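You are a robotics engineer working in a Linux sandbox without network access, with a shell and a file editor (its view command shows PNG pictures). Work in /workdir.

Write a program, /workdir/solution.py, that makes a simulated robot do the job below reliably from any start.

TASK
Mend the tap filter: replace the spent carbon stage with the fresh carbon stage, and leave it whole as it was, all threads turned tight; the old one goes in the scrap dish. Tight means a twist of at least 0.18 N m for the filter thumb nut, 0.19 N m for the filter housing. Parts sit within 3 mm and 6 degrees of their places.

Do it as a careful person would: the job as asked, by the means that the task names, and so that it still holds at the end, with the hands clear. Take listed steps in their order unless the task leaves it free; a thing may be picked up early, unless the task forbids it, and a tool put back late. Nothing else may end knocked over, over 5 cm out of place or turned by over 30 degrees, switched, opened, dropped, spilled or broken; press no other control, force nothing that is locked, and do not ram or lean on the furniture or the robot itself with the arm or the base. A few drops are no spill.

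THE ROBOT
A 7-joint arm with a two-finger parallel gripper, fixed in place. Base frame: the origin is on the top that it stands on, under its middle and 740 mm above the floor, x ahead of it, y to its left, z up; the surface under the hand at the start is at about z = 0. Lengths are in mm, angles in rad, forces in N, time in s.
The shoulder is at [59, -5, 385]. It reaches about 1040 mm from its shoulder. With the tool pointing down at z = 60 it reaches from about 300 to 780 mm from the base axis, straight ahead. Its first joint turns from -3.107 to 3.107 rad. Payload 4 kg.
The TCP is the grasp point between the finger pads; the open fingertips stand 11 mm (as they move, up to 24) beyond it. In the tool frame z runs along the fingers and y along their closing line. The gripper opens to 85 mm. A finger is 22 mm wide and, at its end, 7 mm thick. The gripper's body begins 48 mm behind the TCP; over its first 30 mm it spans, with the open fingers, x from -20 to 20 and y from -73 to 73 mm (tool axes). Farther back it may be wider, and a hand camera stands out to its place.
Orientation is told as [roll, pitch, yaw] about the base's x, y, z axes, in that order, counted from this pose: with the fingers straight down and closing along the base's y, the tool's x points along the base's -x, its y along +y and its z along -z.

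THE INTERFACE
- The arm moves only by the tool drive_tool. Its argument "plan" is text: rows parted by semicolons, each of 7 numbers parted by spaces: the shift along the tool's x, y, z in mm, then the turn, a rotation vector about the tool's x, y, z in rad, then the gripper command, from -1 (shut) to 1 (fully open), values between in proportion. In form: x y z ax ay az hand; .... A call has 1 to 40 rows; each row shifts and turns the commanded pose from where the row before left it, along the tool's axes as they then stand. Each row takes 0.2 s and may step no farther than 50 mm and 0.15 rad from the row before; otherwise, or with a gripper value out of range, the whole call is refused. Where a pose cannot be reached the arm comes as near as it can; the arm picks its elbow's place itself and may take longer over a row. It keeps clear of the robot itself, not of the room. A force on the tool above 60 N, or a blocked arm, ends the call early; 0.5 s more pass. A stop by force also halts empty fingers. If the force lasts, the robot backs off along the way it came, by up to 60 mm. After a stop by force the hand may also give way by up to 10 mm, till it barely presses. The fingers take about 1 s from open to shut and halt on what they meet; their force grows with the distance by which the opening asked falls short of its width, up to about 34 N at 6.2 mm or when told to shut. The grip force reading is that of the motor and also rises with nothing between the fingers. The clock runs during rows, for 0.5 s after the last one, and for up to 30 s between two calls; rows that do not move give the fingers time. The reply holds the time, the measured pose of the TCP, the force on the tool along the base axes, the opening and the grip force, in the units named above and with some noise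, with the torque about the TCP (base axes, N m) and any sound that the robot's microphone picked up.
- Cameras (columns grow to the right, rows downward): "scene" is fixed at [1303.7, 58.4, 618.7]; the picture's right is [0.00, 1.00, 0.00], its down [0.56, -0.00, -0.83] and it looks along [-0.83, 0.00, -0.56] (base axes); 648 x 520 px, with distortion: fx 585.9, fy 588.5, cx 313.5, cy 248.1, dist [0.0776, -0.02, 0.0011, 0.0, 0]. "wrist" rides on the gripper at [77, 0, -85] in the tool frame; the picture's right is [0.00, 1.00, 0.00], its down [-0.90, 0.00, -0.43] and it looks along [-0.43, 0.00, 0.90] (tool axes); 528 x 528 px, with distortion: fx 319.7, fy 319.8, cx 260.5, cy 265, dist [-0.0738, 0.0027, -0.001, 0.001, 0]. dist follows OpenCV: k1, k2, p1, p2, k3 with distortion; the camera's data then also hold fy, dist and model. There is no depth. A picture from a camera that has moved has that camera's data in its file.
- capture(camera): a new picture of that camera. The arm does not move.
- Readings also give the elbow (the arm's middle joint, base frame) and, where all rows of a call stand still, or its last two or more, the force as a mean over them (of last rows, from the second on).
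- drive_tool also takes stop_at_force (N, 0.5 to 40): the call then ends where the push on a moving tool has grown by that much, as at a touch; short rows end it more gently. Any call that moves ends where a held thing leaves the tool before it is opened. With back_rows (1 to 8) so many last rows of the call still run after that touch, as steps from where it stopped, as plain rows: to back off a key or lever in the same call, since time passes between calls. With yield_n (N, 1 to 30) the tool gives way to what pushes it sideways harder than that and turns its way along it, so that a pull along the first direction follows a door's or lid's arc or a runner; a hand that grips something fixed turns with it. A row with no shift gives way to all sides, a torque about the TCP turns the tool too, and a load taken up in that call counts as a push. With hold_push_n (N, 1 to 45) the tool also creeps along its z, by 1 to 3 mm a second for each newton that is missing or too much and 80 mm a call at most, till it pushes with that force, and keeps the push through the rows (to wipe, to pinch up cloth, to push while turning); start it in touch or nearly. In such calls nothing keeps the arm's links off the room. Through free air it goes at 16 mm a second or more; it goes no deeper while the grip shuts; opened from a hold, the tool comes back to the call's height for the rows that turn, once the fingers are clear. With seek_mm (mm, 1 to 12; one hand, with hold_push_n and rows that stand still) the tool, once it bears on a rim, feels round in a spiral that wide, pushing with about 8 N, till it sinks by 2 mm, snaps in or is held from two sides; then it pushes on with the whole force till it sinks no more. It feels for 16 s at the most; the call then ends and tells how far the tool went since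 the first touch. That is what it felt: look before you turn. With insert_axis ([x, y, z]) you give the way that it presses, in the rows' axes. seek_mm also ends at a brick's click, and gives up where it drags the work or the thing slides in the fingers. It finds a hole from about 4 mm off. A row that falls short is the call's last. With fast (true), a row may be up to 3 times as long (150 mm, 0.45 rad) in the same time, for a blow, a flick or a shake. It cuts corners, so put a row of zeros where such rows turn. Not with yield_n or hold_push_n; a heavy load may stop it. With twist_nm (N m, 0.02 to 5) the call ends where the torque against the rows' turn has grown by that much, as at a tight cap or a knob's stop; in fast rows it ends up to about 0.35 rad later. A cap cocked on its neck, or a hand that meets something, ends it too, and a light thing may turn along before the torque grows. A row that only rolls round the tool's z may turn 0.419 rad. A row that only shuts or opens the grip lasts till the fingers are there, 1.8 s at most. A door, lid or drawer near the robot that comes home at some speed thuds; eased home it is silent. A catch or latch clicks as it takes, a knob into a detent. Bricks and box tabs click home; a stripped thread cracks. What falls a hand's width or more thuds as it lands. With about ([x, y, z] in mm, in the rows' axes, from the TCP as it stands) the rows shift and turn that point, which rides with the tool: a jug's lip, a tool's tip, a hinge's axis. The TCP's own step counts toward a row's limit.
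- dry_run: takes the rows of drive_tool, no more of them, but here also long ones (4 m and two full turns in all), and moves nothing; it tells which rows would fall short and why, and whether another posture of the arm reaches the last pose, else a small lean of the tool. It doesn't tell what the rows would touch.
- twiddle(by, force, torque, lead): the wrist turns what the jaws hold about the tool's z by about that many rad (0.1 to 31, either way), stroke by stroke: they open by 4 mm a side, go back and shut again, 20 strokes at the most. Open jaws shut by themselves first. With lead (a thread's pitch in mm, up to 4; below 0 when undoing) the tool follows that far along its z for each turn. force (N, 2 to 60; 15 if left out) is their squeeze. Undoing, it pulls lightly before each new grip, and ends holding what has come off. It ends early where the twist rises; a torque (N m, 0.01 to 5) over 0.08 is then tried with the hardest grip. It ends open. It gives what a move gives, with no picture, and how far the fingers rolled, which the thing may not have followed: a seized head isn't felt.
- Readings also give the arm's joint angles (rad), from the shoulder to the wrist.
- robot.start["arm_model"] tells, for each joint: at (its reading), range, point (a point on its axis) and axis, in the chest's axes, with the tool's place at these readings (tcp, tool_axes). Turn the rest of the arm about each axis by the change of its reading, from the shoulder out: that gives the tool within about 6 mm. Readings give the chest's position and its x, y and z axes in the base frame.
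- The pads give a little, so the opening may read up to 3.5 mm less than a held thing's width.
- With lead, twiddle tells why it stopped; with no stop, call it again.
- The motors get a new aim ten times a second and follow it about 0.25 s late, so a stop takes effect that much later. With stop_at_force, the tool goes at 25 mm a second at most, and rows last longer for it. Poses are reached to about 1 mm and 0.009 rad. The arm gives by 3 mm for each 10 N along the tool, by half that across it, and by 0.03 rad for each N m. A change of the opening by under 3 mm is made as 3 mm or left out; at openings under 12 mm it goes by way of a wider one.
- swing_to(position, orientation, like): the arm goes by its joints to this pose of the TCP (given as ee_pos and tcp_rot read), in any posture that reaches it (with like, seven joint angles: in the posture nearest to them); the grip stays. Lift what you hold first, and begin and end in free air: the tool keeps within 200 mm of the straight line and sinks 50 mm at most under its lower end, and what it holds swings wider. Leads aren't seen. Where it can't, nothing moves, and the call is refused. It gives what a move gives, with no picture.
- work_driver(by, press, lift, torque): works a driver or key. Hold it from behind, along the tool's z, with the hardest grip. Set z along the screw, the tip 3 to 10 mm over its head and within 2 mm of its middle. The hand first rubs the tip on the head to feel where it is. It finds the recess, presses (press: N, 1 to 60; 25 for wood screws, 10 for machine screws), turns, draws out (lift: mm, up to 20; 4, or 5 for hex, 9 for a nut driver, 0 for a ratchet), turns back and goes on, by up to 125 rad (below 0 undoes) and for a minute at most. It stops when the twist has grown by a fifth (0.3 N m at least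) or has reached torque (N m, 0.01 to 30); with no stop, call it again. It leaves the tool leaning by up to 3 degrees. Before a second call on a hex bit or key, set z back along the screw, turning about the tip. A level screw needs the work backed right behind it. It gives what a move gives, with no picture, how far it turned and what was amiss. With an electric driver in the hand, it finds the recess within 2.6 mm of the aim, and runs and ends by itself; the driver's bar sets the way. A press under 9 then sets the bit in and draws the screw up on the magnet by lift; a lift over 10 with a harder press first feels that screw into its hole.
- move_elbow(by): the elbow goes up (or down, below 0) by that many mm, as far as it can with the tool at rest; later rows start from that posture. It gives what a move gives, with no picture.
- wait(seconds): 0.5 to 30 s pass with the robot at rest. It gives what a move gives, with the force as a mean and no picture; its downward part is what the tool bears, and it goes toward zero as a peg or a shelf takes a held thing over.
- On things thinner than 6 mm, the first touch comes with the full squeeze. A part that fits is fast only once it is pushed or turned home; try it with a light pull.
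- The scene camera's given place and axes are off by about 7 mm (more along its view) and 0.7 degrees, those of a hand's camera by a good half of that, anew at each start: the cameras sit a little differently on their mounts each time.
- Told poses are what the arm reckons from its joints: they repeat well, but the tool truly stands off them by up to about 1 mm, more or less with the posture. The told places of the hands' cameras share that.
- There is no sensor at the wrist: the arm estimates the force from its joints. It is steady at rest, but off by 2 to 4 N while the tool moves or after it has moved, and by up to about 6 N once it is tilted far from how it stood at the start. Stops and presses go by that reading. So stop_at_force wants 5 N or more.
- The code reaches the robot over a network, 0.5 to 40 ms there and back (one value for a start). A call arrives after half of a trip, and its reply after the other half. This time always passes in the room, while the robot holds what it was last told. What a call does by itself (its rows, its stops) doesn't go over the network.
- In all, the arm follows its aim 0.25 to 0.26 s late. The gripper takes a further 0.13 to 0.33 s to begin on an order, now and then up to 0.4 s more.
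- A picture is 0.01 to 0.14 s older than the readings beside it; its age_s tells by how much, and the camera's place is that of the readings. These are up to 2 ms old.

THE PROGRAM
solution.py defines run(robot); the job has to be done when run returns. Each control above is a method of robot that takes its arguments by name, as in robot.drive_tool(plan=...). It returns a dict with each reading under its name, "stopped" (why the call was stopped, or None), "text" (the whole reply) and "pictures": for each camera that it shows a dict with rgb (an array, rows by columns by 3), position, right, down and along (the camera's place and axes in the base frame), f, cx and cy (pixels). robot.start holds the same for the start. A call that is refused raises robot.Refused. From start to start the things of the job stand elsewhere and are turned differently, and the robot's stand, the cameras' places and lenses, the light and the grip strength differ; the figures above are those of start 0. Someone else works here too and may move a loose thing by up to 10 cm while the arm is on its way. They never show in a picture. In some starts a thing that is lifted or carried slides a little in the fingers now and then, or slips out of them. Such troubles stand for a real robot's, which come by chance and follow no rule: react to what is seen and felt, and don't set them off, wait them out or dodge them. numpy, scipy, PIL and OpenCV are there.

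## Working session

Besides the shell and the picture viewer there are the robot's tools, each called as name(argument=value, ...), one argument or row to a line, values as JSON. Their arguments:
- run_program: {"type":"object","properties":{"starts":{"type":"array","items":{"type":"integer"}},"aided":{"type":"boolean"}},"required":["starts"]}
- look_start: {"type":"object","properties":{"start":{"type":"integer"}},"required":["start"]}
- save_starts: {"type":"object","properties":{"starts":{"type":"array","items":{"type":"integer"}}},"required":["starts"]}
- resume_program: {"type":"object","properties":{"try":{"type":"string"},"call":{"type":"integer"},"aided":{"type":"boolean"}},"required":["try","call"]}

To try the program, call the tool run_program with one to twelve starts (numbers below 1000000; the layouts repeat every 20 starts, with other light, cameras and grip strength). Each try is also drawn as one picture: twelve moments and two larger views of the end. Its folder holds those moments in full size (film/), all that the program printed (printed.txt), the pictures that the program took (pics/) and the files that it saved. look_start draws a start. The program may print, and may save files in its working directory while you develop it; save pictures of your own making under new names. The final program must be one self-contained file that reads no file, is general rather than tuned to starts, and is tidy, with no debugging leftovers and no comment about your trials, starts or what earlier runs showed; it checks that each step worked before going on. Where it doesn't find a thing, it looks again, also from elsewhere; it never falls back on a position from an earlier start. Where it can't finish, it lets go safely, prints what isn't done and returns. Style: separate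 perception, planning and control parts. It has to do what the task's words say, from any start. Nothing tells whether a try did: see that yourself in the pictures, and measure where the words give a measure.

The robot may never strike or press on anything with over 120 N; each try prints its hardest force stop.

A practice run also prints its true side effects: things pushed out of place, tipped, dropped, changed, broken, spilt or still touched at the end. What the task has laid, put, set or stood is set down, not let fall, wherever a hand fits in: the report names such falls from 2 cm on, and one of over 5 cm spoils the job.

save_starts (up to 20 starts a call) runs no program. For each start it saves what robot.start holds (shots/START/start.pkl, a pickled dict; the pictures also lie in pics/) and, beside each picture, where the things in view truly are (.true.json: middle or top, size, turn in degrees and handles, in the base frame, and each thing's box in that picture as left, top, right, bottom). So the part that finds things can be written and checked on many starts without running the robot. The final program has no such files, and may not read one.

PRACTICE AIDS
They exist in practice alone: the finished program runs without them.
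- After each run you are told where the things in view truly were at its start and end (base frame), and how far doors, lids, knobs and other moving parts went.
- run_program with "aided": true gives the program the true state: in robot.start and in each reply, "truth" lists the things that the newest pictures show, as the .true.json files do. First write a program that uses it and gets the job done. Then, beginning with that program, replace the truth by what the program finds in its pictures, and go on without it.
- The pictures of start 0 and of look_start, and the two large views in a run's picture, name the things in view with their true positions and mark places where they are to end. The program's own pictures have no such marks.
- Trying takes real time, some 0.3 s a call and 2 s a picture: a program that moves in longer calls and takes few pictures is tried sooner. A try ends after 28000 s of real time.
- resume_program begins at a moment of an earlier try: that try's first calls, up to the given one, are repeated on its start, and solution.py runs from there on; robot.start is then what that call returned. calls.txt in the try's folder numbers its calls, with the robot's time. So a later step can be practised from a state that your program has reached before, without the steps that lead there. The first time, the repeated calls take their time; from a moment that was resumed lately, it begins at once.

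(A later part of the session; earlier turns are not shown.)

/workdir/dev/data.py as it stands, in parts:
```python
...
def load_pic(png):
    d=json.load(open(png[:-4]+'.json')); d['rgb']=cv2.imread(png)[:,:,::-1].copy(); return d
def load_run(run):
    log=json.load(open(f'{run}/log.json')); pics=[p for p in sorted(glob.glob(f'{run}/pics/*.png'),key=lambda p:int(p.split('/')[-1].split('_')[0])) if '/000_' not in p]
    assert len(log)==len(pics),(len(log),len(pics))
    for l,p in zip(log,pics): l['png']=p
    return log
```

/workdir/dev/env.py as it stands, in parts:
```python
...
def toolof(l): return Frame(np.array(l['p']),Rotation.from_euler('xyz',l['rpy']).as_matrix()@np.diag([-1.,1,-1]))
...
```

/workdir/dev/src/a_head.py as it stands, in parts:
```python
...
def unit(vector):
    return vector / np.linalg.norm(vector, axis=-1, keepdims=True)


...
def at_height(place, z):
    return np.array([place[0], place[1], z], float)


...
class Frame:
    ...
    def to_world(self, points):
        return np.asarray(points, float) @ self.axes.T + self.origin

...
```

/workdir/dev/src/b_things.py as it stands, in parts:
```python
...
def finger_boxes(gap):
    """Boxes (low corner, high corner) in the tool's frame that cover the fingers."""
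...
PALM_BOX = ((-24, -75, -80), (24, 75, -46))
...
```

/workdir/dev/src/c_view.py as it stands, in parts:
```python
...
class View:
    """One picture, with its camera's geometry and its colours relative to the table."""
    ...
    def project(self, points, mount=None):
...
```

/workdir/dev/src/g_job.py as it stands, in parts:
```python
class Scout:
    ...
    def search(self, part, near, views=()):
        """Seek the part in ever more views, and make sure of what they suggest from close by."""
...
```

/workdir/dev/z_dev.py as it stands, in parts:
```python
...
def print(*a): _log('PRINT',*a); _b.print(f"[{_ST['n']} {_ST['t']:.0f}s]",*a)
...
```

```bash
cd /workdir && cat dev/z_dev.py dev/env.py dev/lg.sh dev/ed.py dev/build.sh; ls runs
```

```text
# ======== development hooks (not part of the final file) ========
import json as _json, sys as _sys, traceback as _tb, pickle as _pk, builtins as _b
_LOG=[]; _PICS=[]; _T={}; _ST={'t':0,'n':0}
def _log(*a): _LOG.append(f"{_ST['n']:4d} {_ST['t']:6.1f} "+' '.join(str(x) for x in a))
def _r(v,n=1): return np.round(np.asarray(v,float),n).tolist()
def print(*a): _log('PRINT',*a); _b.print(f"[{_ST['n']} {_ST['t']:.0f}s]",*a)
def _who():
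    f=_sys._getframe(2); out=[]
    while f and len(out)<3:
        n=f.f_code.co_name
        if n not in ('follow','w','run','_run','call','bring','persist','<lambda>'): out.append(n)
        f=f.f_back
    return '<'.join(out)
class _Robot:
    def __init__(s,r): s._r=r; s.start=r.start; s.Refused=r.Refused; s.last=r.start
    def __getattr__(s,name):
        f=getattr(s._r,name)
        def call(**k):
            try: rep=f(**k)
            except s.Refused as e: _log('REFUSED',name,_who(),str(e)[:300],str(k)[:200]); raise
            _ST['n']+=1
            for t in rep.get('truth') or []: _T[t['name']]=t
            if 'ee_pos' in rep:
                s.last=rep; _ST['t']=rep['time_s']; q=rep['joint angles']
                extra=[l[:140] for l in rep['text'].split('\n') if l.startswith(('out of','sound','stopped','the tool'))]
                _log(name[:5],_who(),'p',rep['ee_pos'],'r',rep['tcp_rot'],'F',_r(rep.get('mean force',rep['ft_force'])),'tq',rep['wrist_torque'][2],'g',rep['finger_gap'],'j',_r([q[2],q[6]]),{a:b for a,b in k.items() if a not in('plan','seconds','position','orientation','like')} or '',*extra)
            else:
                l=s.last; _PICS.append(dict(n=_ST['n'],who=_who(),cam=k.get('camera'),p=l['ee_pos'],rpy=l['tcp_rot'],gap=l['finger_gap'],truth=dict(_T))); _log('PIC',len(_PICS)-1,_who())
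            return rep
        return call
_NAMES={'housing':'filter housing','thumb nut':'filter thumb nut'}
def _wrapf(name,fmt):
    f=globals()[name]
    def w(*a,**k):
        r=f(*a,**k); _log('  '+name,fmt(r,*a)); return r
    globals()[name]=w
def _wrapm(cls,name,fmt):
    f=getattr(cls,name)
    def w(s,*a,**k):
        r=f(s,*a,**k); _log('  '+name,fmt(s,r,*a)); return r
    setattr(cls,name,w)
def _tr(part):
    t=_T.get(_NAMES.get(part.name,part.name)); return '' if not t else f"T {t['centre']} tilt {t['tilt']} yaw {t['yaw']}"
def _th(part,tool):
    t=_T.get(_NAMES.get(part.name,part.name)); return '' if not t else f"TH {_r(tool.to_local(np.array(t['centre'])-part.shape.height/2*UP))}"
def _fr(f): return f'{_r(f.origin)} ax {_r(f.axis,3)}'
_wrapf('calibrate',lambda r,*a:f'{r.support:.2f} {_r(r.pose.origin)} {_r(r.mount,4)}')
_wrapf('fit_held',lambda r,v,p,h:f'{p.name} slid={r[1]} {r[0].support:.2f} {_fr(r[0].pose)} was {_r(h.origin)} {_tr(p)} {_th(p,v.tool)}')
_wrapf('find_spout',lambda r,*a:round(math.degrees(math.atan2(r.axes[1,0],r.axes[0,0]))-90)%360)
_wrapf('find_dish',lambda r,*a:r and _r(r.origin))
_wrapm(Scout,'candidates',lambda s,r,p,v:f'{p.name} '+'; '.join(f'{l:.2f} {_fr(q)}' for l,q in r[:3])+' '+_tr(p))
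_f0=fit_foot
def fit_foot(*a):
    r=_f0(*a); _ST['foot']=r.support; return r
_l0=likeness
def likeness(v,p,f):
    r=_l0(v,p,f); _ST['like']=(round(r,2),round(f.support,2)); return r
_wrapm(Scout,'track_foot',lambda s,r,*a:f"{_ST['foot']:.2f} {_r(s.bench.foot.origin)} T {_T.get('mineral stage',{}).get('centre')} {_T.get('filter foot',{}).get('yaw')}")
_wrapm(Scout,'track',lambda s,r,p,v:f"{p.name} {r} {_ST.get('like')} {_fr(s.bench.poses[p])} {_tr(p)}")
_wrapm(Arm,'strain',lambda s,r,p:f'{p} {r} pull {s.pull:.1f} idle {_r(s.idle,2)}')
_wrapm(Worker,'bears_twist',lambda s,r:r)
_wrapm(Arm,'wind',lambda s,r,*a:r)
_wrapm(Worker,'take',lambda s,r,p:_fr(s.hold))
_wrapm(Worker,'lower_onto',lambda s,r,g,sl:f'{r} goal {_r(g.origin)} at {_r(s.arm.tool.origin)}')
_i0=Worker.__init__
def _init(s,r): _i0(s,r); _ST['w']=s
Worker.__init__=_init
_run=run
def run(robot):
    try: _run(_Robot(robot))
    except Exception: _b.print(_tb.format_exc()[-900:])
    finally:
        open('log.txt','w').write('\n'.join(_LOG)+'\n'); _json.dump(_PICS,open('log.json','w'))
        w=_ST['w']; b=w.bench; _json.dump(w.eyes.mount.tolist(),open('mount.json','w')); _json.dump([w.eyes.fixture.origin.tolist(),w.eyes.fixture.axes.tolist()],open('fixture.json','w'))
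        im=np.dstack([b.table*120+b.seen*60,b.wood*120+b.seen*60,b.seen*60]).astype(np.uint8)
        if b.foot is not None: im[b.distance_to_things()<0]=(0,0,255)
        cv2.imwrite('map.png',im[::-1,::-1])
import glob,pickle,time
for _f in sorted(glob.glob('dev/src/[a-h]_*.py')): exec(compile(open(_f).read(),_f,'exec'))
from dev.data import *
from dev.mont import montage
np.set_printoptions(precision=2,suppress=True,linewidth=200)
def toolof(l): return Frame(np.array(l['p']),Rotation.from_euler('xyz',l['rpy']).as_matrix()@np.diag([-1.,1,-1]))
def draw(v,shape,pose,others=(),zoom=3,half=73):
    pts,n=outline(v,shape,pose,others); px=v.project(pose.to_world(pts)); c=np.clip(v.project(pose.to_world([0,0,shape.height/2])).astype(int),0,v.size-1)
    im=cv2.copyMakeBorder(v.smooth[...,::-1].astype(np.uint8),half,half,half,half,0)[c[1]:c[1]+2*half,c[0]:c[0]+2*half]
    im=cv2.resize(im,None,fx=zoom,fy=zoom,interpolation=cv2.INTER_CUBIC)
    for p in (px-c+half+.5)*zoom-.5: cv2.circle(im,tuple(np.rint(p).astype(int)),1,(0,255,255),-1)
    return im
NAME={'housing':'filter housing','thumb nut':'filter thumb nut'}
def truth(l,part): return l['truth'][NAME.get(part.name,part.name)]
def calibrated(run):
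    L=load_run(run); m=np.zeros(6)
    fix=fixture(run)
    V=lambda i:View(load_pic(L[i]['png']),toolof(L[i]).carry(fix),m,toolof(L[i]),L[i]['gap']) if L[i]['cam']=='wrist' else View(load_pic(L[i]['png']))
    idx=[i for i,l in enumerate(L) if 'look_round' in l['who'] or (i<9 and '<listcomp>' in l['who'])][:6]
    vs=[V(i) for i in idx]; T=np.array(L[idx[0]]['truth']['filter housing']['centre'],float); T[2]=0
    f=calibrate(vs[:3],Frame.along(T)); f=calibrate(vs,f.pose); m[:]=f.mount
    return L,V,f.pose
def profile(samples,shape,vary,values):
    """mean edge strength across the outline as one parameter varies; vary(value)->Shape with only that edge"""
    out=[]
    for val in values:
        sh=vary(val); tot=[]
        for v,pose,others in samples:
            pts,n=outline(v,Shape(shape.solids,sh.rings,sh.walls),pose,others)
            if not len(pts): continue
            px=v.project(pose.to_world(pts)); g=lambda o:cv2.remap(v.smooth,(px[:,:1]+o*n[:,:1]).astype(np.float32),(px[:,1:]+o*n[:,1:]).astype(np.float32),cv2.INTER_CUBIC)[:,0]
            a,b=g(-.5),g(.5); tot.append(np.mean(np.linalg.norm(a-b,axis=1)/(a.mean(1)+40)))
        out.append(np.mean(tot) if tot else 0)
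    return np.array(out)
def peaks(values,p):
    return [(round(float(values[i]),2),round(float(p[i]),3)) for i in range(1,len(p)-1) if p[i]>p[i-1] and p[i]>=p[i+1] and p[i]>0.3*p.max()]

import os
def fixture(run):
    if os.path.exists(run+'/fixture.json'): o,a=json.load(open(run+'/fixture.json')); return Frame(np.array(o),np.array(a))
    return Frame(np.array([77.0,0,-85]),turn([0,-0.4435,0])@turn(math.pi/2*UP))
#!/bin/bash
# lg.sh RUN FROM TO [grep]
awk -v a=$2 -v b=$3 '$1>=a && $1<=b' /workdir/runs/$1/log.txt | grep -E "${4:-.}" | sed -e 's/, /,/g; s/  */ /g; s/<pick//; s/drive //' | cut -c1-${W:-190}
def sub(f,a,b):
    p='/workdir/dev/src/'+f; s=open(p).read(); assert s.count(a)==1,(f,s.count(a),a[:80]); open(p,'w').write(s.replace(a,b))
def cut(f,start,end,new):
    p='/workdir/dev/src/'+f; s=open(p).read(); assert s.count(start)==1,(f,start); i=s.index(start); j=s.index(end,i) if end else len(s); open(p,'w').write(s[:i]+new+s[j:])
#!/bin/bash
# build.sh [extra dev file]
cd /workdir; cat dev/src/[a-h]_*.py $1 > solution.py
002_start0
003_start0
004_start0
005_start0
006_start0
007_start0
008_start0
009_start0
010_start0
011_start0
011_start10
011_start11
011_start9
012_start0
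012_start10
012_start11
012_start9
013_start0
014_start0
015_start0
015_start10
015_start11
015_start9
016_start0
016_start1
016_start10
016_start11
016_start2
016_start9
017_start1
017_start3
017_start4
017_start5
018_start5
019_start5
020_start5
021_start0
022_start12
022_start13
022_start14
022_start15
022_start16
022_start17
022_start18
022_start19
022_start5
022_start6
022_start7
022_start8
```

```bash
cd /workdir && for r in runs/015_* runs/016_* runs/017_* runs/022_*; do echo "== $r"; grep -E "PRINT|left the tool" $r/log.txt | sed -e 's/, /,/g; s/  */ /g' | cut -c1-170 | head -8; done 2>&1 | head -120
```

```text
== runs/015_start0
 155 211.6 PRINT Thumb nut: the arm fell short of its aim.
 157 214.0 drive move<travel<put_aside p [493.2,162.6,167.7] r [0.004,0.0,-1.079] F [-1.3,-1.1,0.4] tq 0.02 g 0.0 j [-0.1,1.6] stopped in row 2: the held thing left the t
 176 242.6 PRINT Thumb nut: the arm fell short of its aim.
 198 278.6 PRINT Thumb nut: the arm fell short of its aim.
 220 314.1 PRINT Thumb nut: the arm fell short of its aim.
 222 316.5 drive move<travel<put_aside p [485.0,172.7,164.4] r [0.005,-0.003,-1.052] F [-0.5,0.2,-0.3] tq 0.11 g 0.0 j [-0.4,1.4] stopped in row 2: the held thing left th
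 319 444.3 PRINT Thumb nut: the arm fell short of its aim.
 417 588.7 PRINT Thumb nut: the fingers find no way to it.
== runs/015_start10
 167 227.0 PRINT Thumb nut: the arm fell short of its aim.
 329 444.2 PRINT Thumb nut: the fingers find no way to it.
 446 575.0 PRINT Thumb nut: the fingers find no way to it.
 530 664.7 PRINT Thumb nut: the fingers find no way to it.
 606 745.1 PRINT Thumb nut: the fingers find no way to it.
 689 850.2 PRINT Thumb nut: the thumb nut is nowhere to be seen.
 783 951.5 PRINT Thumb nut: the fingers find no way to it.
 785 954.5 PRINT Stopped: too many mishaps with the thumb nut.
== runs/015_start11
 131 171.9 PRINT Thumb nut: the arm fell short of its aim.
 182 240.3 PRINT Thumb nut: the arm fell short of its aim.
 218 291.2 PRINT Thumb nut: the arm fell short of its aim.
 290 393.5 PRINT Thumb nut: the arm fell short of its aim.
 399 535.3 PRINT Spent carbon stage: the spent carbon stage is nowhere to be seen.
 438 582.7 PRINT Spent carbon stage: the spent carbon stage is nowhere to be seen.
 482 632.8 PRINT Spent carbon stage: the spent carbon stage is nowhere to be seen.
 605 755.9 PRINT Fresh carbon stage: it does not go onto the rod.
== runs/015_start9
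 131 172.4 PRINT Thumb nut: the arm fell short of its aim.
 155 208.2 PRINT Thumb nut: the arm fell short of its aim.
 204 271.8 PRINT Thumb nut: the arm fell short of its aim.
 380 520.0 PRINT Thumb nut: the fingers find no way to it.
 422 561.2 PRINT Thumb nut: the fingers find no way to it.
 476 613.0 PRINT Thumb nut: the fingers find no way to it.
 558 705.0 PRINT Thumb nut: the fingers find no way to it.
 560 707.4 PRINT Stopped: too many mishaps with the thumb nut.
== runs/016_start0
 463 754.5 PRINT Housing: it has slid in the fingers.
 520 877.4 PRINT The filter is mended.
== runs/016_start1
 336 442.0 PRINT Fresh carbon stage: it has slid in the fingers.
 460 661.7 PRINT Thumb nut: it is not seen on its thread.
 672 1120.6 PRINT Thumb nut: it does not turn tight.
 696 1149.7 PRINT Thumb nut: it has slid in the fingers.
 762 1237.4 PRINT Thumb nut: the thumb nut is nowhere to be seen.
 827 1313.1 PRINT Thumb nut: the thumb nut is nowhere to be seen.
 945 1443.9 PRINT Thumb nut: the thumb nut is nowhere to be seen.
1027 1537.5 PRINT Thumb nut: the thumb nut is nowhere to be seen.
== runs/016_start10
 361 485.3 drive move<travel<hover_over_rod p [531.7,364.5,107.3] r [0.002,0.002,-2.616] F [-0.3,-1.1,1.2] tq 0.06 g 14.8 j [0.4,0.1] stopped in row 5: the held thing lef
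 361 485.3 PRINT Sediment stage: stopped in row 5: the held thing left the tool; the commanded pose is now the measured one.
 518 869.6 PRINT The filter is mended.
== runs/016_start11
 473 825.2 PRINT The filter is mended.
== runs/016_start2
 476 850.2 PRINT The filter is mended.
== runs/016_start9
 490 861.0 PRINT The filter is mended.
== runs/017_start1
 331 450.5 PRINT Fresh carbon stage: it has slid in the fingers.
 524 861.9 PRINT The filter is mended.
== runs/017_start3
 525 876.9 PRINT The filter is mended.
== runs/017_start4
 505 873.4 PRINT The filter is mended.
== runs/017_start5
 329 457.1 PRINT Spent carbon stage: it met something above the dish's floor.
 335 473.4 PRINT Stopped: the arm fell short of its aim.
 335 473.4 PRINT Not done: put the spent stage in the dish; put the fresh stage in; put the sediment stage back; screw the thumb nut tight; screw the housing tight; take 
== runs/022_start12
 533 892.0 PRINT The filter is mended.
== runs/022_start13
 100 139.3 drive move<travel<put_aside p [447.3,167.7,269.1] r [-0.003,0.007,-2.805] F [0.7,0.3,-0.8] tq -0.16 g 0.0 j [-0.2,-0.1] stopped in row 8: the held thing left t
 100 139.3 PRINT Housing: stopped in row 8: the held thing left the tool; the commanded pose is now the measured one.
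 372 439.9 PRINT Housing: the housing is nowhere to be seen.
 605 698.6 PRINT Housing: the housing is nowhere to be seen.
 828 943.8 PRINT Housing: the housing is nowhere to be seen.
1038 1182.4 PRINT Housing: the housing is nowhere to be seen.
1277 1449.1 PRINT Housing: the housing is nowhere to be seen.
1503 1700.2 PRINT Housing: the housing is nowhere to be seen.
== runs/022_start14
 486 824.8 PRINT The filter is mended.
== runs/022_start15
 492 847.2 PRINT The filter is mended.
== runs/022_start16
 102 147.1 drive move<travel<put_aside p [640.2,-40.1,268.6] r [0.002,0.004,3.14] F [-0.6,-0.4,-0.9] tq -0.03 g 0.0 j [-0.2,-0.0] stopped in row 11: the held thing left t
 102 147.1 PRINT Housing: stopped in row 11: the held thing left the tool; the commanded pose is now the measured one.
 153 209.1 PRINT Housing: the fingers find no way to it.
 195 259.6 PRINT Housing: the fingers find no way to it.
 237 308.9 PRINT Housing: the fingers find no way to it.
 279 358.1 PRINT Housing: the fingers find no way to it.
 321 410.8 PRINT Housing: the fingers find no way to it.
 363 465.7 PRINT Housing: the fingers find no way to it.
== runs/022_start17
 486 845.1 PRINT The filter is mended.
== runs/022_start18
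 362 496.2 PRINT Sediment stage: it has slid in the fingers.
 520 877.6 PRINT The filter is mended.
== runs/022_start19
 446 748.9 drive move<travel<hover_over_rod p [690.5,-211.6,264.3] r [0.003,0.01,2.883] F [2.5,-0.3,0.8] tq -0.15 g 0.0 j [-0.0,0.1] stopped in row 7: the held thing left
 446 748.9 PRINT Housing: stopped in row 7: the held thing left the tool; the commanded pose is now the measured one.
 513 875.6 PRINT The filter is mended.
== runs/022_start5
 454 752.9 PRINT Housing: it has slid in the fingers.
 529 891.5 PRINT The filter is mended.
== runs/022_start6
 382 518.7 PRINT Thumb nut: it has slid in the fingers.
 513 867.7 PRINT The filter is mended.
== runs/022_start7
 478 811.5 drive move<travel<hover_over_rod p [488.2,-16.4,270.3] r [-0.003,-0.005,-3.14] F [-1.4,0.4,-1.0] tq -0.16 g 0.8 j [-0.0,0.0] stopped in row 7: the held thing l
 478 811.5 PRINT Housing: stopped in row 7: the held thing left the tool; the commanded pose is now the measured one.
 502 840.8 PRINT Housing: there is no free place to set it down.
 528 871.2 PRINT Housing: there is no free place to set it down.
 580 945.2 drive move<travel<put_aside p [490.6,21.8,161.5] r [0.003,0.785,1.943] F [-0.7,-0.2,0.9] tq 0.06 g 7.0 j [0.6,-2.3] stopped in row 6: the held thing left the t
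 580 945.2 PRINT Housing: stopped in row 6: the held thing left the tool; the commanded pose is now the measured one.
 675 1120.3 PRINT The filter is mended.
== runs/022_start8
 124 170.4 PRINT Housing: there is no free place to set it down.
 603 1002.7 PRINT The filter is mended.
```

```bash
cd /workdir && for r in runs/016_* runs/017_* runs/022_*; do grep -E "fit_held" $r/log.txt | sed -e 's/, /,/g; s/  */ /g' | awk -v r=${r#runs/} '{print r, $0}' | python3 -c "
import sys,re,json
for l in sys.stdin:
    m=re.search(r'was (\[.*?\]).*TH (\[.*?\])',l)
    if not m: continue
    w=json.loads(m.group(1)); t=json.loads(m.group(2))
    d=[round(a-b,1) for a,b in zip(t,w)]
    if max(map(abs,d))>2.2 or 'slid=True' in l: print(l.split(' was')[0][:130],'true-was',d, re.search(r'tilt \S+',l).group(0))
"; done | head -70
```

```text
016_start0  301 409.1 fit_held spent carbon stage slid=True 0.91 [0.5,0.0,25.3] ax [0.006,-0.0,-1.0] true-was [-2.3, -0.9, -0.4] tilt 1
016_start0  463 754.5 fit_held housing slid=True 0.75 [-0.2,0.1,130.4] ax [0.009,-0.002,-1.0] true-was [-1.7, -0.8, 5.8] tilt 2
016_start1  258 347.5 fit_held thumb nut slid=True 0.78 [-1.1,-0.1,16.5] ax [0.057,-0.0,-0.998] true-was [-0.7, -0.2, -9.1] tilt 0
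016_start1  336 442.0 fit_held fresh carbon stage slid=True 0.97 [0.1,-0.0,40.6] ax [0.008,-0.0,-1.0] true-was [0.1, 0.4, 15.5] tilt 1
016_start1  696 1149.7 fit_held thumb nut slid=True 0.68 [0.9,0.0,23.3] ax [-0.004,-0.008,-1.0] true-was [0.6, -0.4, -0.5] tilt 1
016_start10  258 354.0 fit_held thumb nut slid=True 0.82 [-0.1,0.1,21.6] ax [0.021,-0.0,-1.0] true-was [-0.2, 0.3, -2.2] tilt 0
016_start10  313 422.8 fit_held spent carbon stage slid=True 0.90 [0.2,0.1,25.9] ax [0.005,0.001,-1.0] true-was [-4.4, 2.0, -0.6] tilt 17
016_start11  255 348.4 fit_held thumb nut slid=True 0.82 [-0.9,0.1,23.2] ax [0.038,0.0,-0.999] true-was [-0.8, 0.7, -1.7] tilt 0
016_start11  307 414.1 fit_held spent carbon stage slid=True 0.92 [-1.0,0.1,25.2] ax [0.012,0.003,-1.0] true-was [-2.1, -0.4, 0.0] tilt 0
016_start9  323 445.2 fit_held spent carbon stage slid=True 0.87 [-0.0,0.0,24.7] ax [0.008,-0.004,-1.0] true-was [-0.1, 0.3, 0.2] tilt 0
017_start1  103 140.8 fit_held housing slid=True 0.90 [2.3,-0.0,133.7] ax [-0.014,-0.0,-1.0] true-was [0.2, 0.2, 8.4] tilt 1
017_start1  253 357.8 fit_held thumb nut slid=True 0.76 [0.0,0.0,20.9] ax [0.039,0.0,-0.999] true-was [-0.5, 0.1, -4.0] tilt 0
017_start1  331 450.5 fit_held fresh carbon stage slid=True 0.75 [-0.5,-0.6,39.3] ax [0.023,-0.005,-1.0] true-was [-0.9, -0.0, 13.7] tilt 3
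017_start4  314 442.0 fit_held spent carbon stage slid=True 0.84 [0.8,-0.2,25.4] ax [0.011,0.002,-1.0] true-was [-1.6, -0.1, -0.2] tilt 0
017_start5  271 382.7 fit_held thumb nut slid=True 0.76 [-0.2,-0.0,18.4] ax [0.033,0.0,-0.999] true-was [-0.6, 0.3, -6.5] tilt 1
022_start12  316 439.2 fit_held spent carbon stage slid=True 0.94 [0.5,-0.1,25.8] ax [0.008,-0.0,-1.0] true-was [-3.8, -0.3, 0.0] tilt 6
022_start13  96 132.2 fit_held housing slid=False 0.54 [0.0,0.0,125.0] ax [0.0,0.0,-1.0] true-was [-0.5, 1.0, 6.4] tilt 0
022_start17  306 432.4 fit_held spent carbon stage slid=True 0.94 [-0.1,0.0,25.4] ax [0.011,-0.002,-1.0] true-was [-2.8, -0.9, -0.5] tilt 11
022_start18  244 348.9 fit_held thumb nut slid=True 0.78 [-1.3,0.1,16.8] ax [0.059,0.0,-0.998] true-was [0.3, -0.0, -8.9] tilt 0
022_start18  362 496.2 fit_held sediment stage slid=True 0.84 [0.4,-0.1,26.7] ax [0.004,0.0,-1.0] true-was [0.1, 0.6, 2.2] tilt 1
022_start19  309 435.3 fit_held spent carbon stage slid=True 0.87 [-0.0,-0.0,25.3] ax [0.007,-0.0,-1.0] true-was [-1.2, 0.3, 0.1] tilt 0
022_start5  302 427.4 fit_held spent carbon stage slid=True 0.88 [0.3,-0.1,26.0] ax [0.0,0.004,-1.0] true-was [-0.8, 0.8, 0.2] tilt 6
022_start5  454 752.9 fit_held housing slid=True 0.81 [-0.4,0.4,130.2] ax [-0.005,-0.004,-1.0] true-was [-0.3, 0.0, 4.3] tilt 0
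022_start5  467 770.8 fit_held housing slid=True 0.82 [0.2,0.3,136.6] ax [-0.01,-0.004,-1.0] true-was [-0.1, 0.7, 5.9] tilt 1
022_start6  94 139.8 fit_held housing slid=True 0.84 [1.0,-0.1,131.3] ax [-0.009,0.0,-1.0] true-was [0.1, 0.1, 6.7] tilt 0
022_start6  304 423.9 fit_held spent carbon stage slid=True 0.85 [-0.1,-0.0,25.3] ax [0.009,-0.0,-1.0] true-was [-2.3, -2.5, 0.1] tilt 11
022_start6  382 518.7 fit_held thumb nut slid=True 0.78 [-0.4,0.0,24.7] ax [0.041,-0.0,-0.999] true-was [-0.3, -0.1, -0.4] tilt 0
022_start6  388 526.5 fit_held thumb nut slid=True 0.82 [-1.0,-0.0,23.3] ax [0.057,-0.0,-0.998] true-was [0.1, -0.1, -1.4] tilt 3
022_start7  272 392.9 fit_held thumb nut slid=True 0.81 [-1.4,-0.1,24.4] ax [0.081,0.0,-0.997] true-was [-0.4, 0.5, -1.0] tilt 0
022_start7  324 469.1 fit_held spent carbon stage slid=True 0.90 [0.3,0.0,25.0] ax [0.014,-0.005,-1.0] true-was [-1.7, 0.2, 0.1] tilt 0
022_start7  559 915.5 fit_held housing slid=True 0.90 [-65.9,-0.6,51.1] ax [0.865,0.008,-0.501] true-was [79.5, -0.7, 20.8] tilt 90
022_start7  609 988.0 fit_held housing slid=True 0.90 [-52.4,-0.9,66.8] ax [0.706,0.009,-0.708] true-was [1.1, 0.7, -1.7] tilt 1
022_start8  94 133.1 fit_held housing slid=False 0.60 [0.0,0.0,125.0] ax [0.0,0.0,-1.0] true-was [-0.0, 0.2, 11.8] tilt 0
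022_start8  101 141.6 fit_held housing slid=False 0.57 [0.0,0.0,125.0] ax [0.0,0.0,-1.0] true-was [-0.1, -0.3, 12.5] tilt 0
022_start8  108 150.4 fit_held housing slid=False 0.55 [0.0,0.0,125.0] ax [0.0,0.0,-1.0] true-was [-0.0, -0.4, 11.9] tilt 0
022_start8  115 159.5 fit_held housing slid=False 0.56 [0.0,0.0,125.0] ax [0.0,0.0,-1.0] true-was [-1.0, -0.0, 12.4] tilt 0
022_start8  122 167.7 fit_held housing slid=False 0.54 [0.0,0.0,125.0] ax [0.0,0.0,-1.0] true-was [-0.5, 0.1, 12.9] tilt 0
022_start8  130 181.2 fit_held housing slid=False 0.53 [0.0,0.0,125.0] ax [0.0,0.0,-1.0] true-was [-0.1, -0.2, 12.5] tilt 0
022_start8  137 192.5 fit_held housing slid=False 0.57 [0.0,0.0,125.0] ax [0.0,0.0,-1.0] true-was [-0.0, -0.3, 12.0] tilt 0
022_start8  144 203.6 fit_held housing slid=False 0.55 [0.0,0.0,125.0] ax [0.0,0.0,-1.0] true-was [-0.5, -0.3, 11.8] tilt 0
022_start8  151 216.5 fit_held housing slid=False 0.55 [0.0,0.0,125.0] ax [0.0,0.0,-1.0] true-was [-0.5, -0.5, 12.4] tilt 0
022_start8  158 225.7 fit_held housing slid=False 0.54 [0.0,0.0,125.0] ax [0.0,0.0,-1.0] true-was [-0.4, -0.1, 11.8] tilt 0
022_start8  190 260.6 fit_held housing slid=False 0.66 [-0.3,-0.0,125.1] ax [0.0,0.0,-1.0] true-was [0.4, -0.4, 2.5] tilt 0
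022_start8  356 499.1 fit_held thumb nut slid=False 0.65 [0.0,0.0,25.0] ax [0.0,0.0,-1.0] true-was [1.2, 0.3, -2.6] tilt 0
```

```bash
cd /workdir
cat dev/data.py | head -30; ls runs/022_start16/ runs/022_start16/film | head -40; grep -cE "track .*False" runs/01[67]_*/log.txt runs/022_*/log.txt | tr '\n' ' '; python3 - <<'E'
import json,glob
for r in ['022_start16','022_start7','022_start13']:
    L=json.load(open(f'runs/{r}/log.json'))
    print(r,[(i,l['p'],l['rpy'],l['gap']) for i,l in enumerate(L) if l['cam']=='scene'][:6])
E
```

```text
import json,glob,cv2,numpy as np
def load_pic(png):
    d=json.load(open(png[:-4]+'.json')); d['rgb']=cv2.imread(png)[:,:,::-1].copy(); return d
def load_run(run):
    log=json.load(open(f'{run}/log.json')); pics=[p for p in sorted(glob.glob(f'{run}/pics/*.png'),key=lambda p:int(p.split('/')[-1].split('_')[0])) if '/000_' not in p]
    assert len(log)==len(pics),(len(log),len(pics))
    for l,p in zip(log,pics): l['png']=p
    return log
runs/022_start16/:
calls.txt
film
film.png
fixture.json
log.json
log.txt
map.png
mount.json
pics
printed.txt
solution.py

runs/022_start16/film:
00_0s.png
01_21s.png
02_38s.png
03_66s.png
04_91s.png
05_114s.png
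06_147s.png
07_187s.png
08_231s.png
09_304s.png
10_382s.png
11_470s.png
runs/016_start0/log.txt:1 runs/016_start1/log.txt:1 runs/016_start10/log.txt:1 runs/016_start11/log.txt:0 runs/016_start2/log.txt:0 runs/016_start9/log.txt:0 runs/017_start1/log.txt:0 runs/017_start3/log.txt:0 runs/017_start4/log.txt:0 runs/017_start5/log.txt:0 runs/022_start12/log.txt:1 runs/022_start13/log.txt:0 runs/022_start14/log.txt:0 runs/022_start15/log.txt:1 runs/022_start16/log.txt:0 runs/022_start17/log.txt:0 runs/022_start18/log.txt:1 runs/022_start19/log.txt:0 runs/022_start5/log.txt:1 runs/022_start6/log.txt:0 runs/022_start7/log.txt:1 runs/022_start8/log.txt:0 022_start16 [(0, [187.2, -401.7, 352.8], [0.002, -0.002, 0.925], 85.1), (8, [651.2, -238.9, 185.0], [-0.003, -0.003, 0.761], 85.1), (10, [513.7, -153.2, 192.3], [0.002, 0.002, 0.819], 85.1)]
022_start7 [(0, [539.1, -75.6, 345.1], [0.004, 0.002, 1.405], 85.0), (8, [639.0, -144.9, 184.9], [0.0, -0.001, 0.901], 85.0), (10, [386.2, -364.7, 192.5], [0.0, 0.006, 0.299], 85.0)]
022_start13 [(0, [440.2, 317.7, 366.7], [-0.003, 0.0, -1.192], 85.0), (8, [377.2, 331.0, 184.8], [0.002, 0.001, -0.333], 85.0), (10, [527.2, 434.8, 191.8], [0.0, -0.003, -0.389], 85.0), (25, [336.9, 417.2, 208.6], [0.002, -0.002, -2.225], 61.6), (56, [301.8, 353.1, 208.8], [-0.002, 0.0, -2.169], 61.6), (66, [283.8, 216.1, 350.5], [0.0, -0.002, -2.372], 61.6)]
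```

```bash
cd /workdir && cat > dev/t23.py <<'E'
from dev.env import *
ims=[]
best=[]
for run in sorted(glob.glob('runs/022_*')+glob.glob('runs/017_*')):
    L=load_run(run)
    for i,l in enumerate(L):
        if l['cam']=='scene':
            t=toolof(l); d=unit(np.array([1303,58,618])-t.origin); s=abs(unit(at_height(d,0))@t.axes[:,0])
            if s>0.97: best.append((t.origin[0],l['gap'],run,i,l))
best.sort(key=lambda b:-b[0])
pick=[b for b in best if b[1]>80][:2]+[b for b in best if b[1]<70][:2]
for _,gap,run,i,l in pick:
    v=View(load_pic(l['png'])); t=toolof(l); c=v.project(t.to_world([0,0,-40])).astype(int); h=75; Z=4
    im=cv2.copyMakeBorder(load_pic(l['png'])['rgb'][...,::-1].copy(),h,h,h,h,0)[c[1]:c[1]+2*h,c[0]:c[0]+2*h]
    im=cv2.resize(im,None,fx=Z,fy=Z,interpolation=cv2.INTER_CUBIC)
    for lo,hi in [PALM_BOX,*finger_boxes(gap)]:
        P=v.project(t.to_world([[0,lo[1],lo[2]],[0,hi[1],lo[2]],[0,hi[1],hi[2]],[0,lo[1],hi[2]]]))
        cv2.polylines(im,[np.rint((P-c+h+.5)*Z).astype(np.int32)],True,(0,255,255),1)
    ims.append(im); print(run,i,gap,l['p'])
cv2.imwrite('/tmp/a.png',np.vstack([np.hstack(ims[:2]),np.hstack(ims[2:4])]) if len(ims)==4 else np.hstack(ims))
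E
python3 -m dev.t23; grep -E "track .*False" runs/01[67]_*/log.txt runs/022_*/log.txt | sed -e 's/, /,/g; s/  */ /g' | cut -c1-200
```

```text
runs/022_start8 8 85.3 [685.7, -286.3, 185.5]
runs/022_start19 8 85.1 [548.2, -350.9, 185.8]
runs/016_start0/log.txt: 340 459.1 track sediment stage False (0.0,0.07) [568.2,27.7,0.0] ax [0.0,0.0,1.0] T [517.0,45.0,12.0] tilt 0 yaw -124.0
runs/016_start1/log.txt: 460 661.7 track thumb nut False (0.78,0.78) [445.6,212.6,99.0] ax [0.0,0.0,1.0] T [445.0,213.0,107.0] tilt 0 yaw -99.0
runs/016_start10/log.txt: 377 502.7 track sediment stage False (0.0,0.0) [533.6,363.6,0.0] ax [0.0,0.0,1.0] T [479.0,431.0,12.0] tilt 0 yaw 77.0
runs/022_start12/log.txt: 355 489.8 track sediment stage False (0.0,0.0) [408.5,99.6,0.0] ax [0.0,0.0,1.0] T [386.0,175.0,12.0] tilt 0 yaw -64.0
runs/022_start15/log.txt: 426 722.2 track housing False (0.0,0.02) [312.4,-480.0,0.0] ax [0.0,0.0,1.0] T [335.0,-538.0,59.0] tilt 0 yaw 72.0
runs/022_start18/log.txt: 335 468.1 track sediment stage False (0.0,0.0) [408.2,132.3,0.0] ax [0.0,0.0,1.0] T [322.0,175.0,12.0] tilt 0 yaw -60.0
runs/022_start5/log.txt: 428 726.5 track housing False (0.0,0.07) [433.1,403.1,0.0] ax [0.0,0.0,1.0] T [460.0,447.0,59.0] tilt 0 yaw 171.0
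runs/022_start7/log.txt: 363 523.1 track sediment stage False (0.0,0.03) [552.3,-312.2,0.0] ax [0.0,0.0,1.0] T [482.0,-293.0,12.0] tilt 0 yaw 4.0
```

View /tmp/a.png

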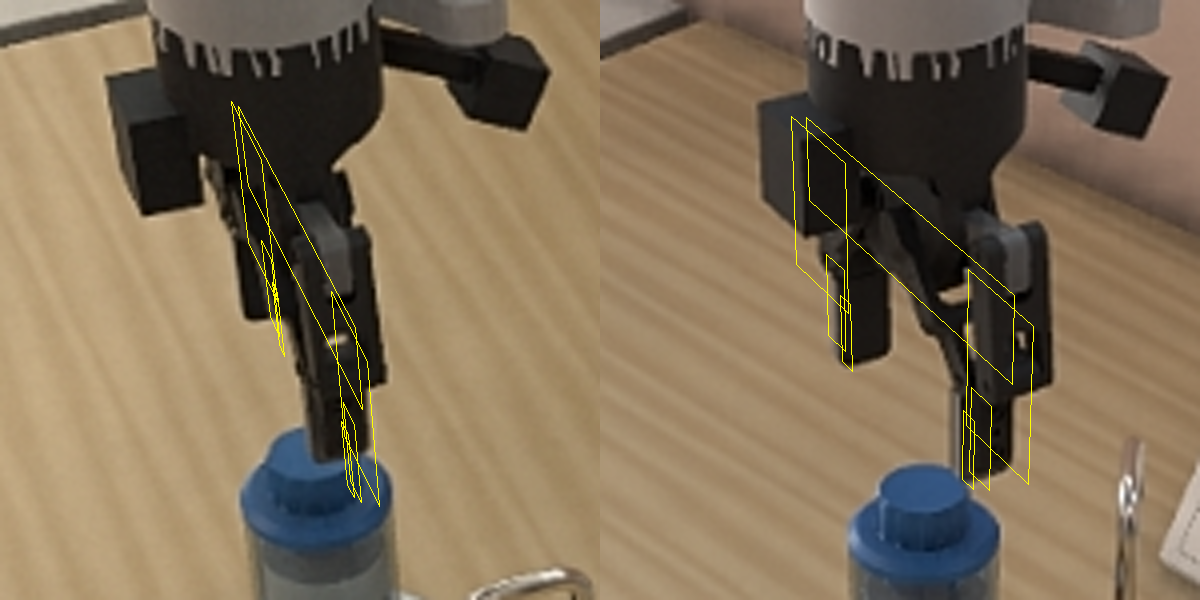

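```bash
cd /workdir && sed -i "s/np.array(\[1303,58,618\])/np.array(json.load(open(l['png'][:-4]+'.json'))['position'])/; s/s>0.97/s>0.985/" dev/t23.py && python3 -m dev.t23
```

```text
runs/022_start16 10 85.1 [513.7, -153.2, 192.3]
runs/022_start18 8 85.2 [455.0, 274.6, 185.6]
```

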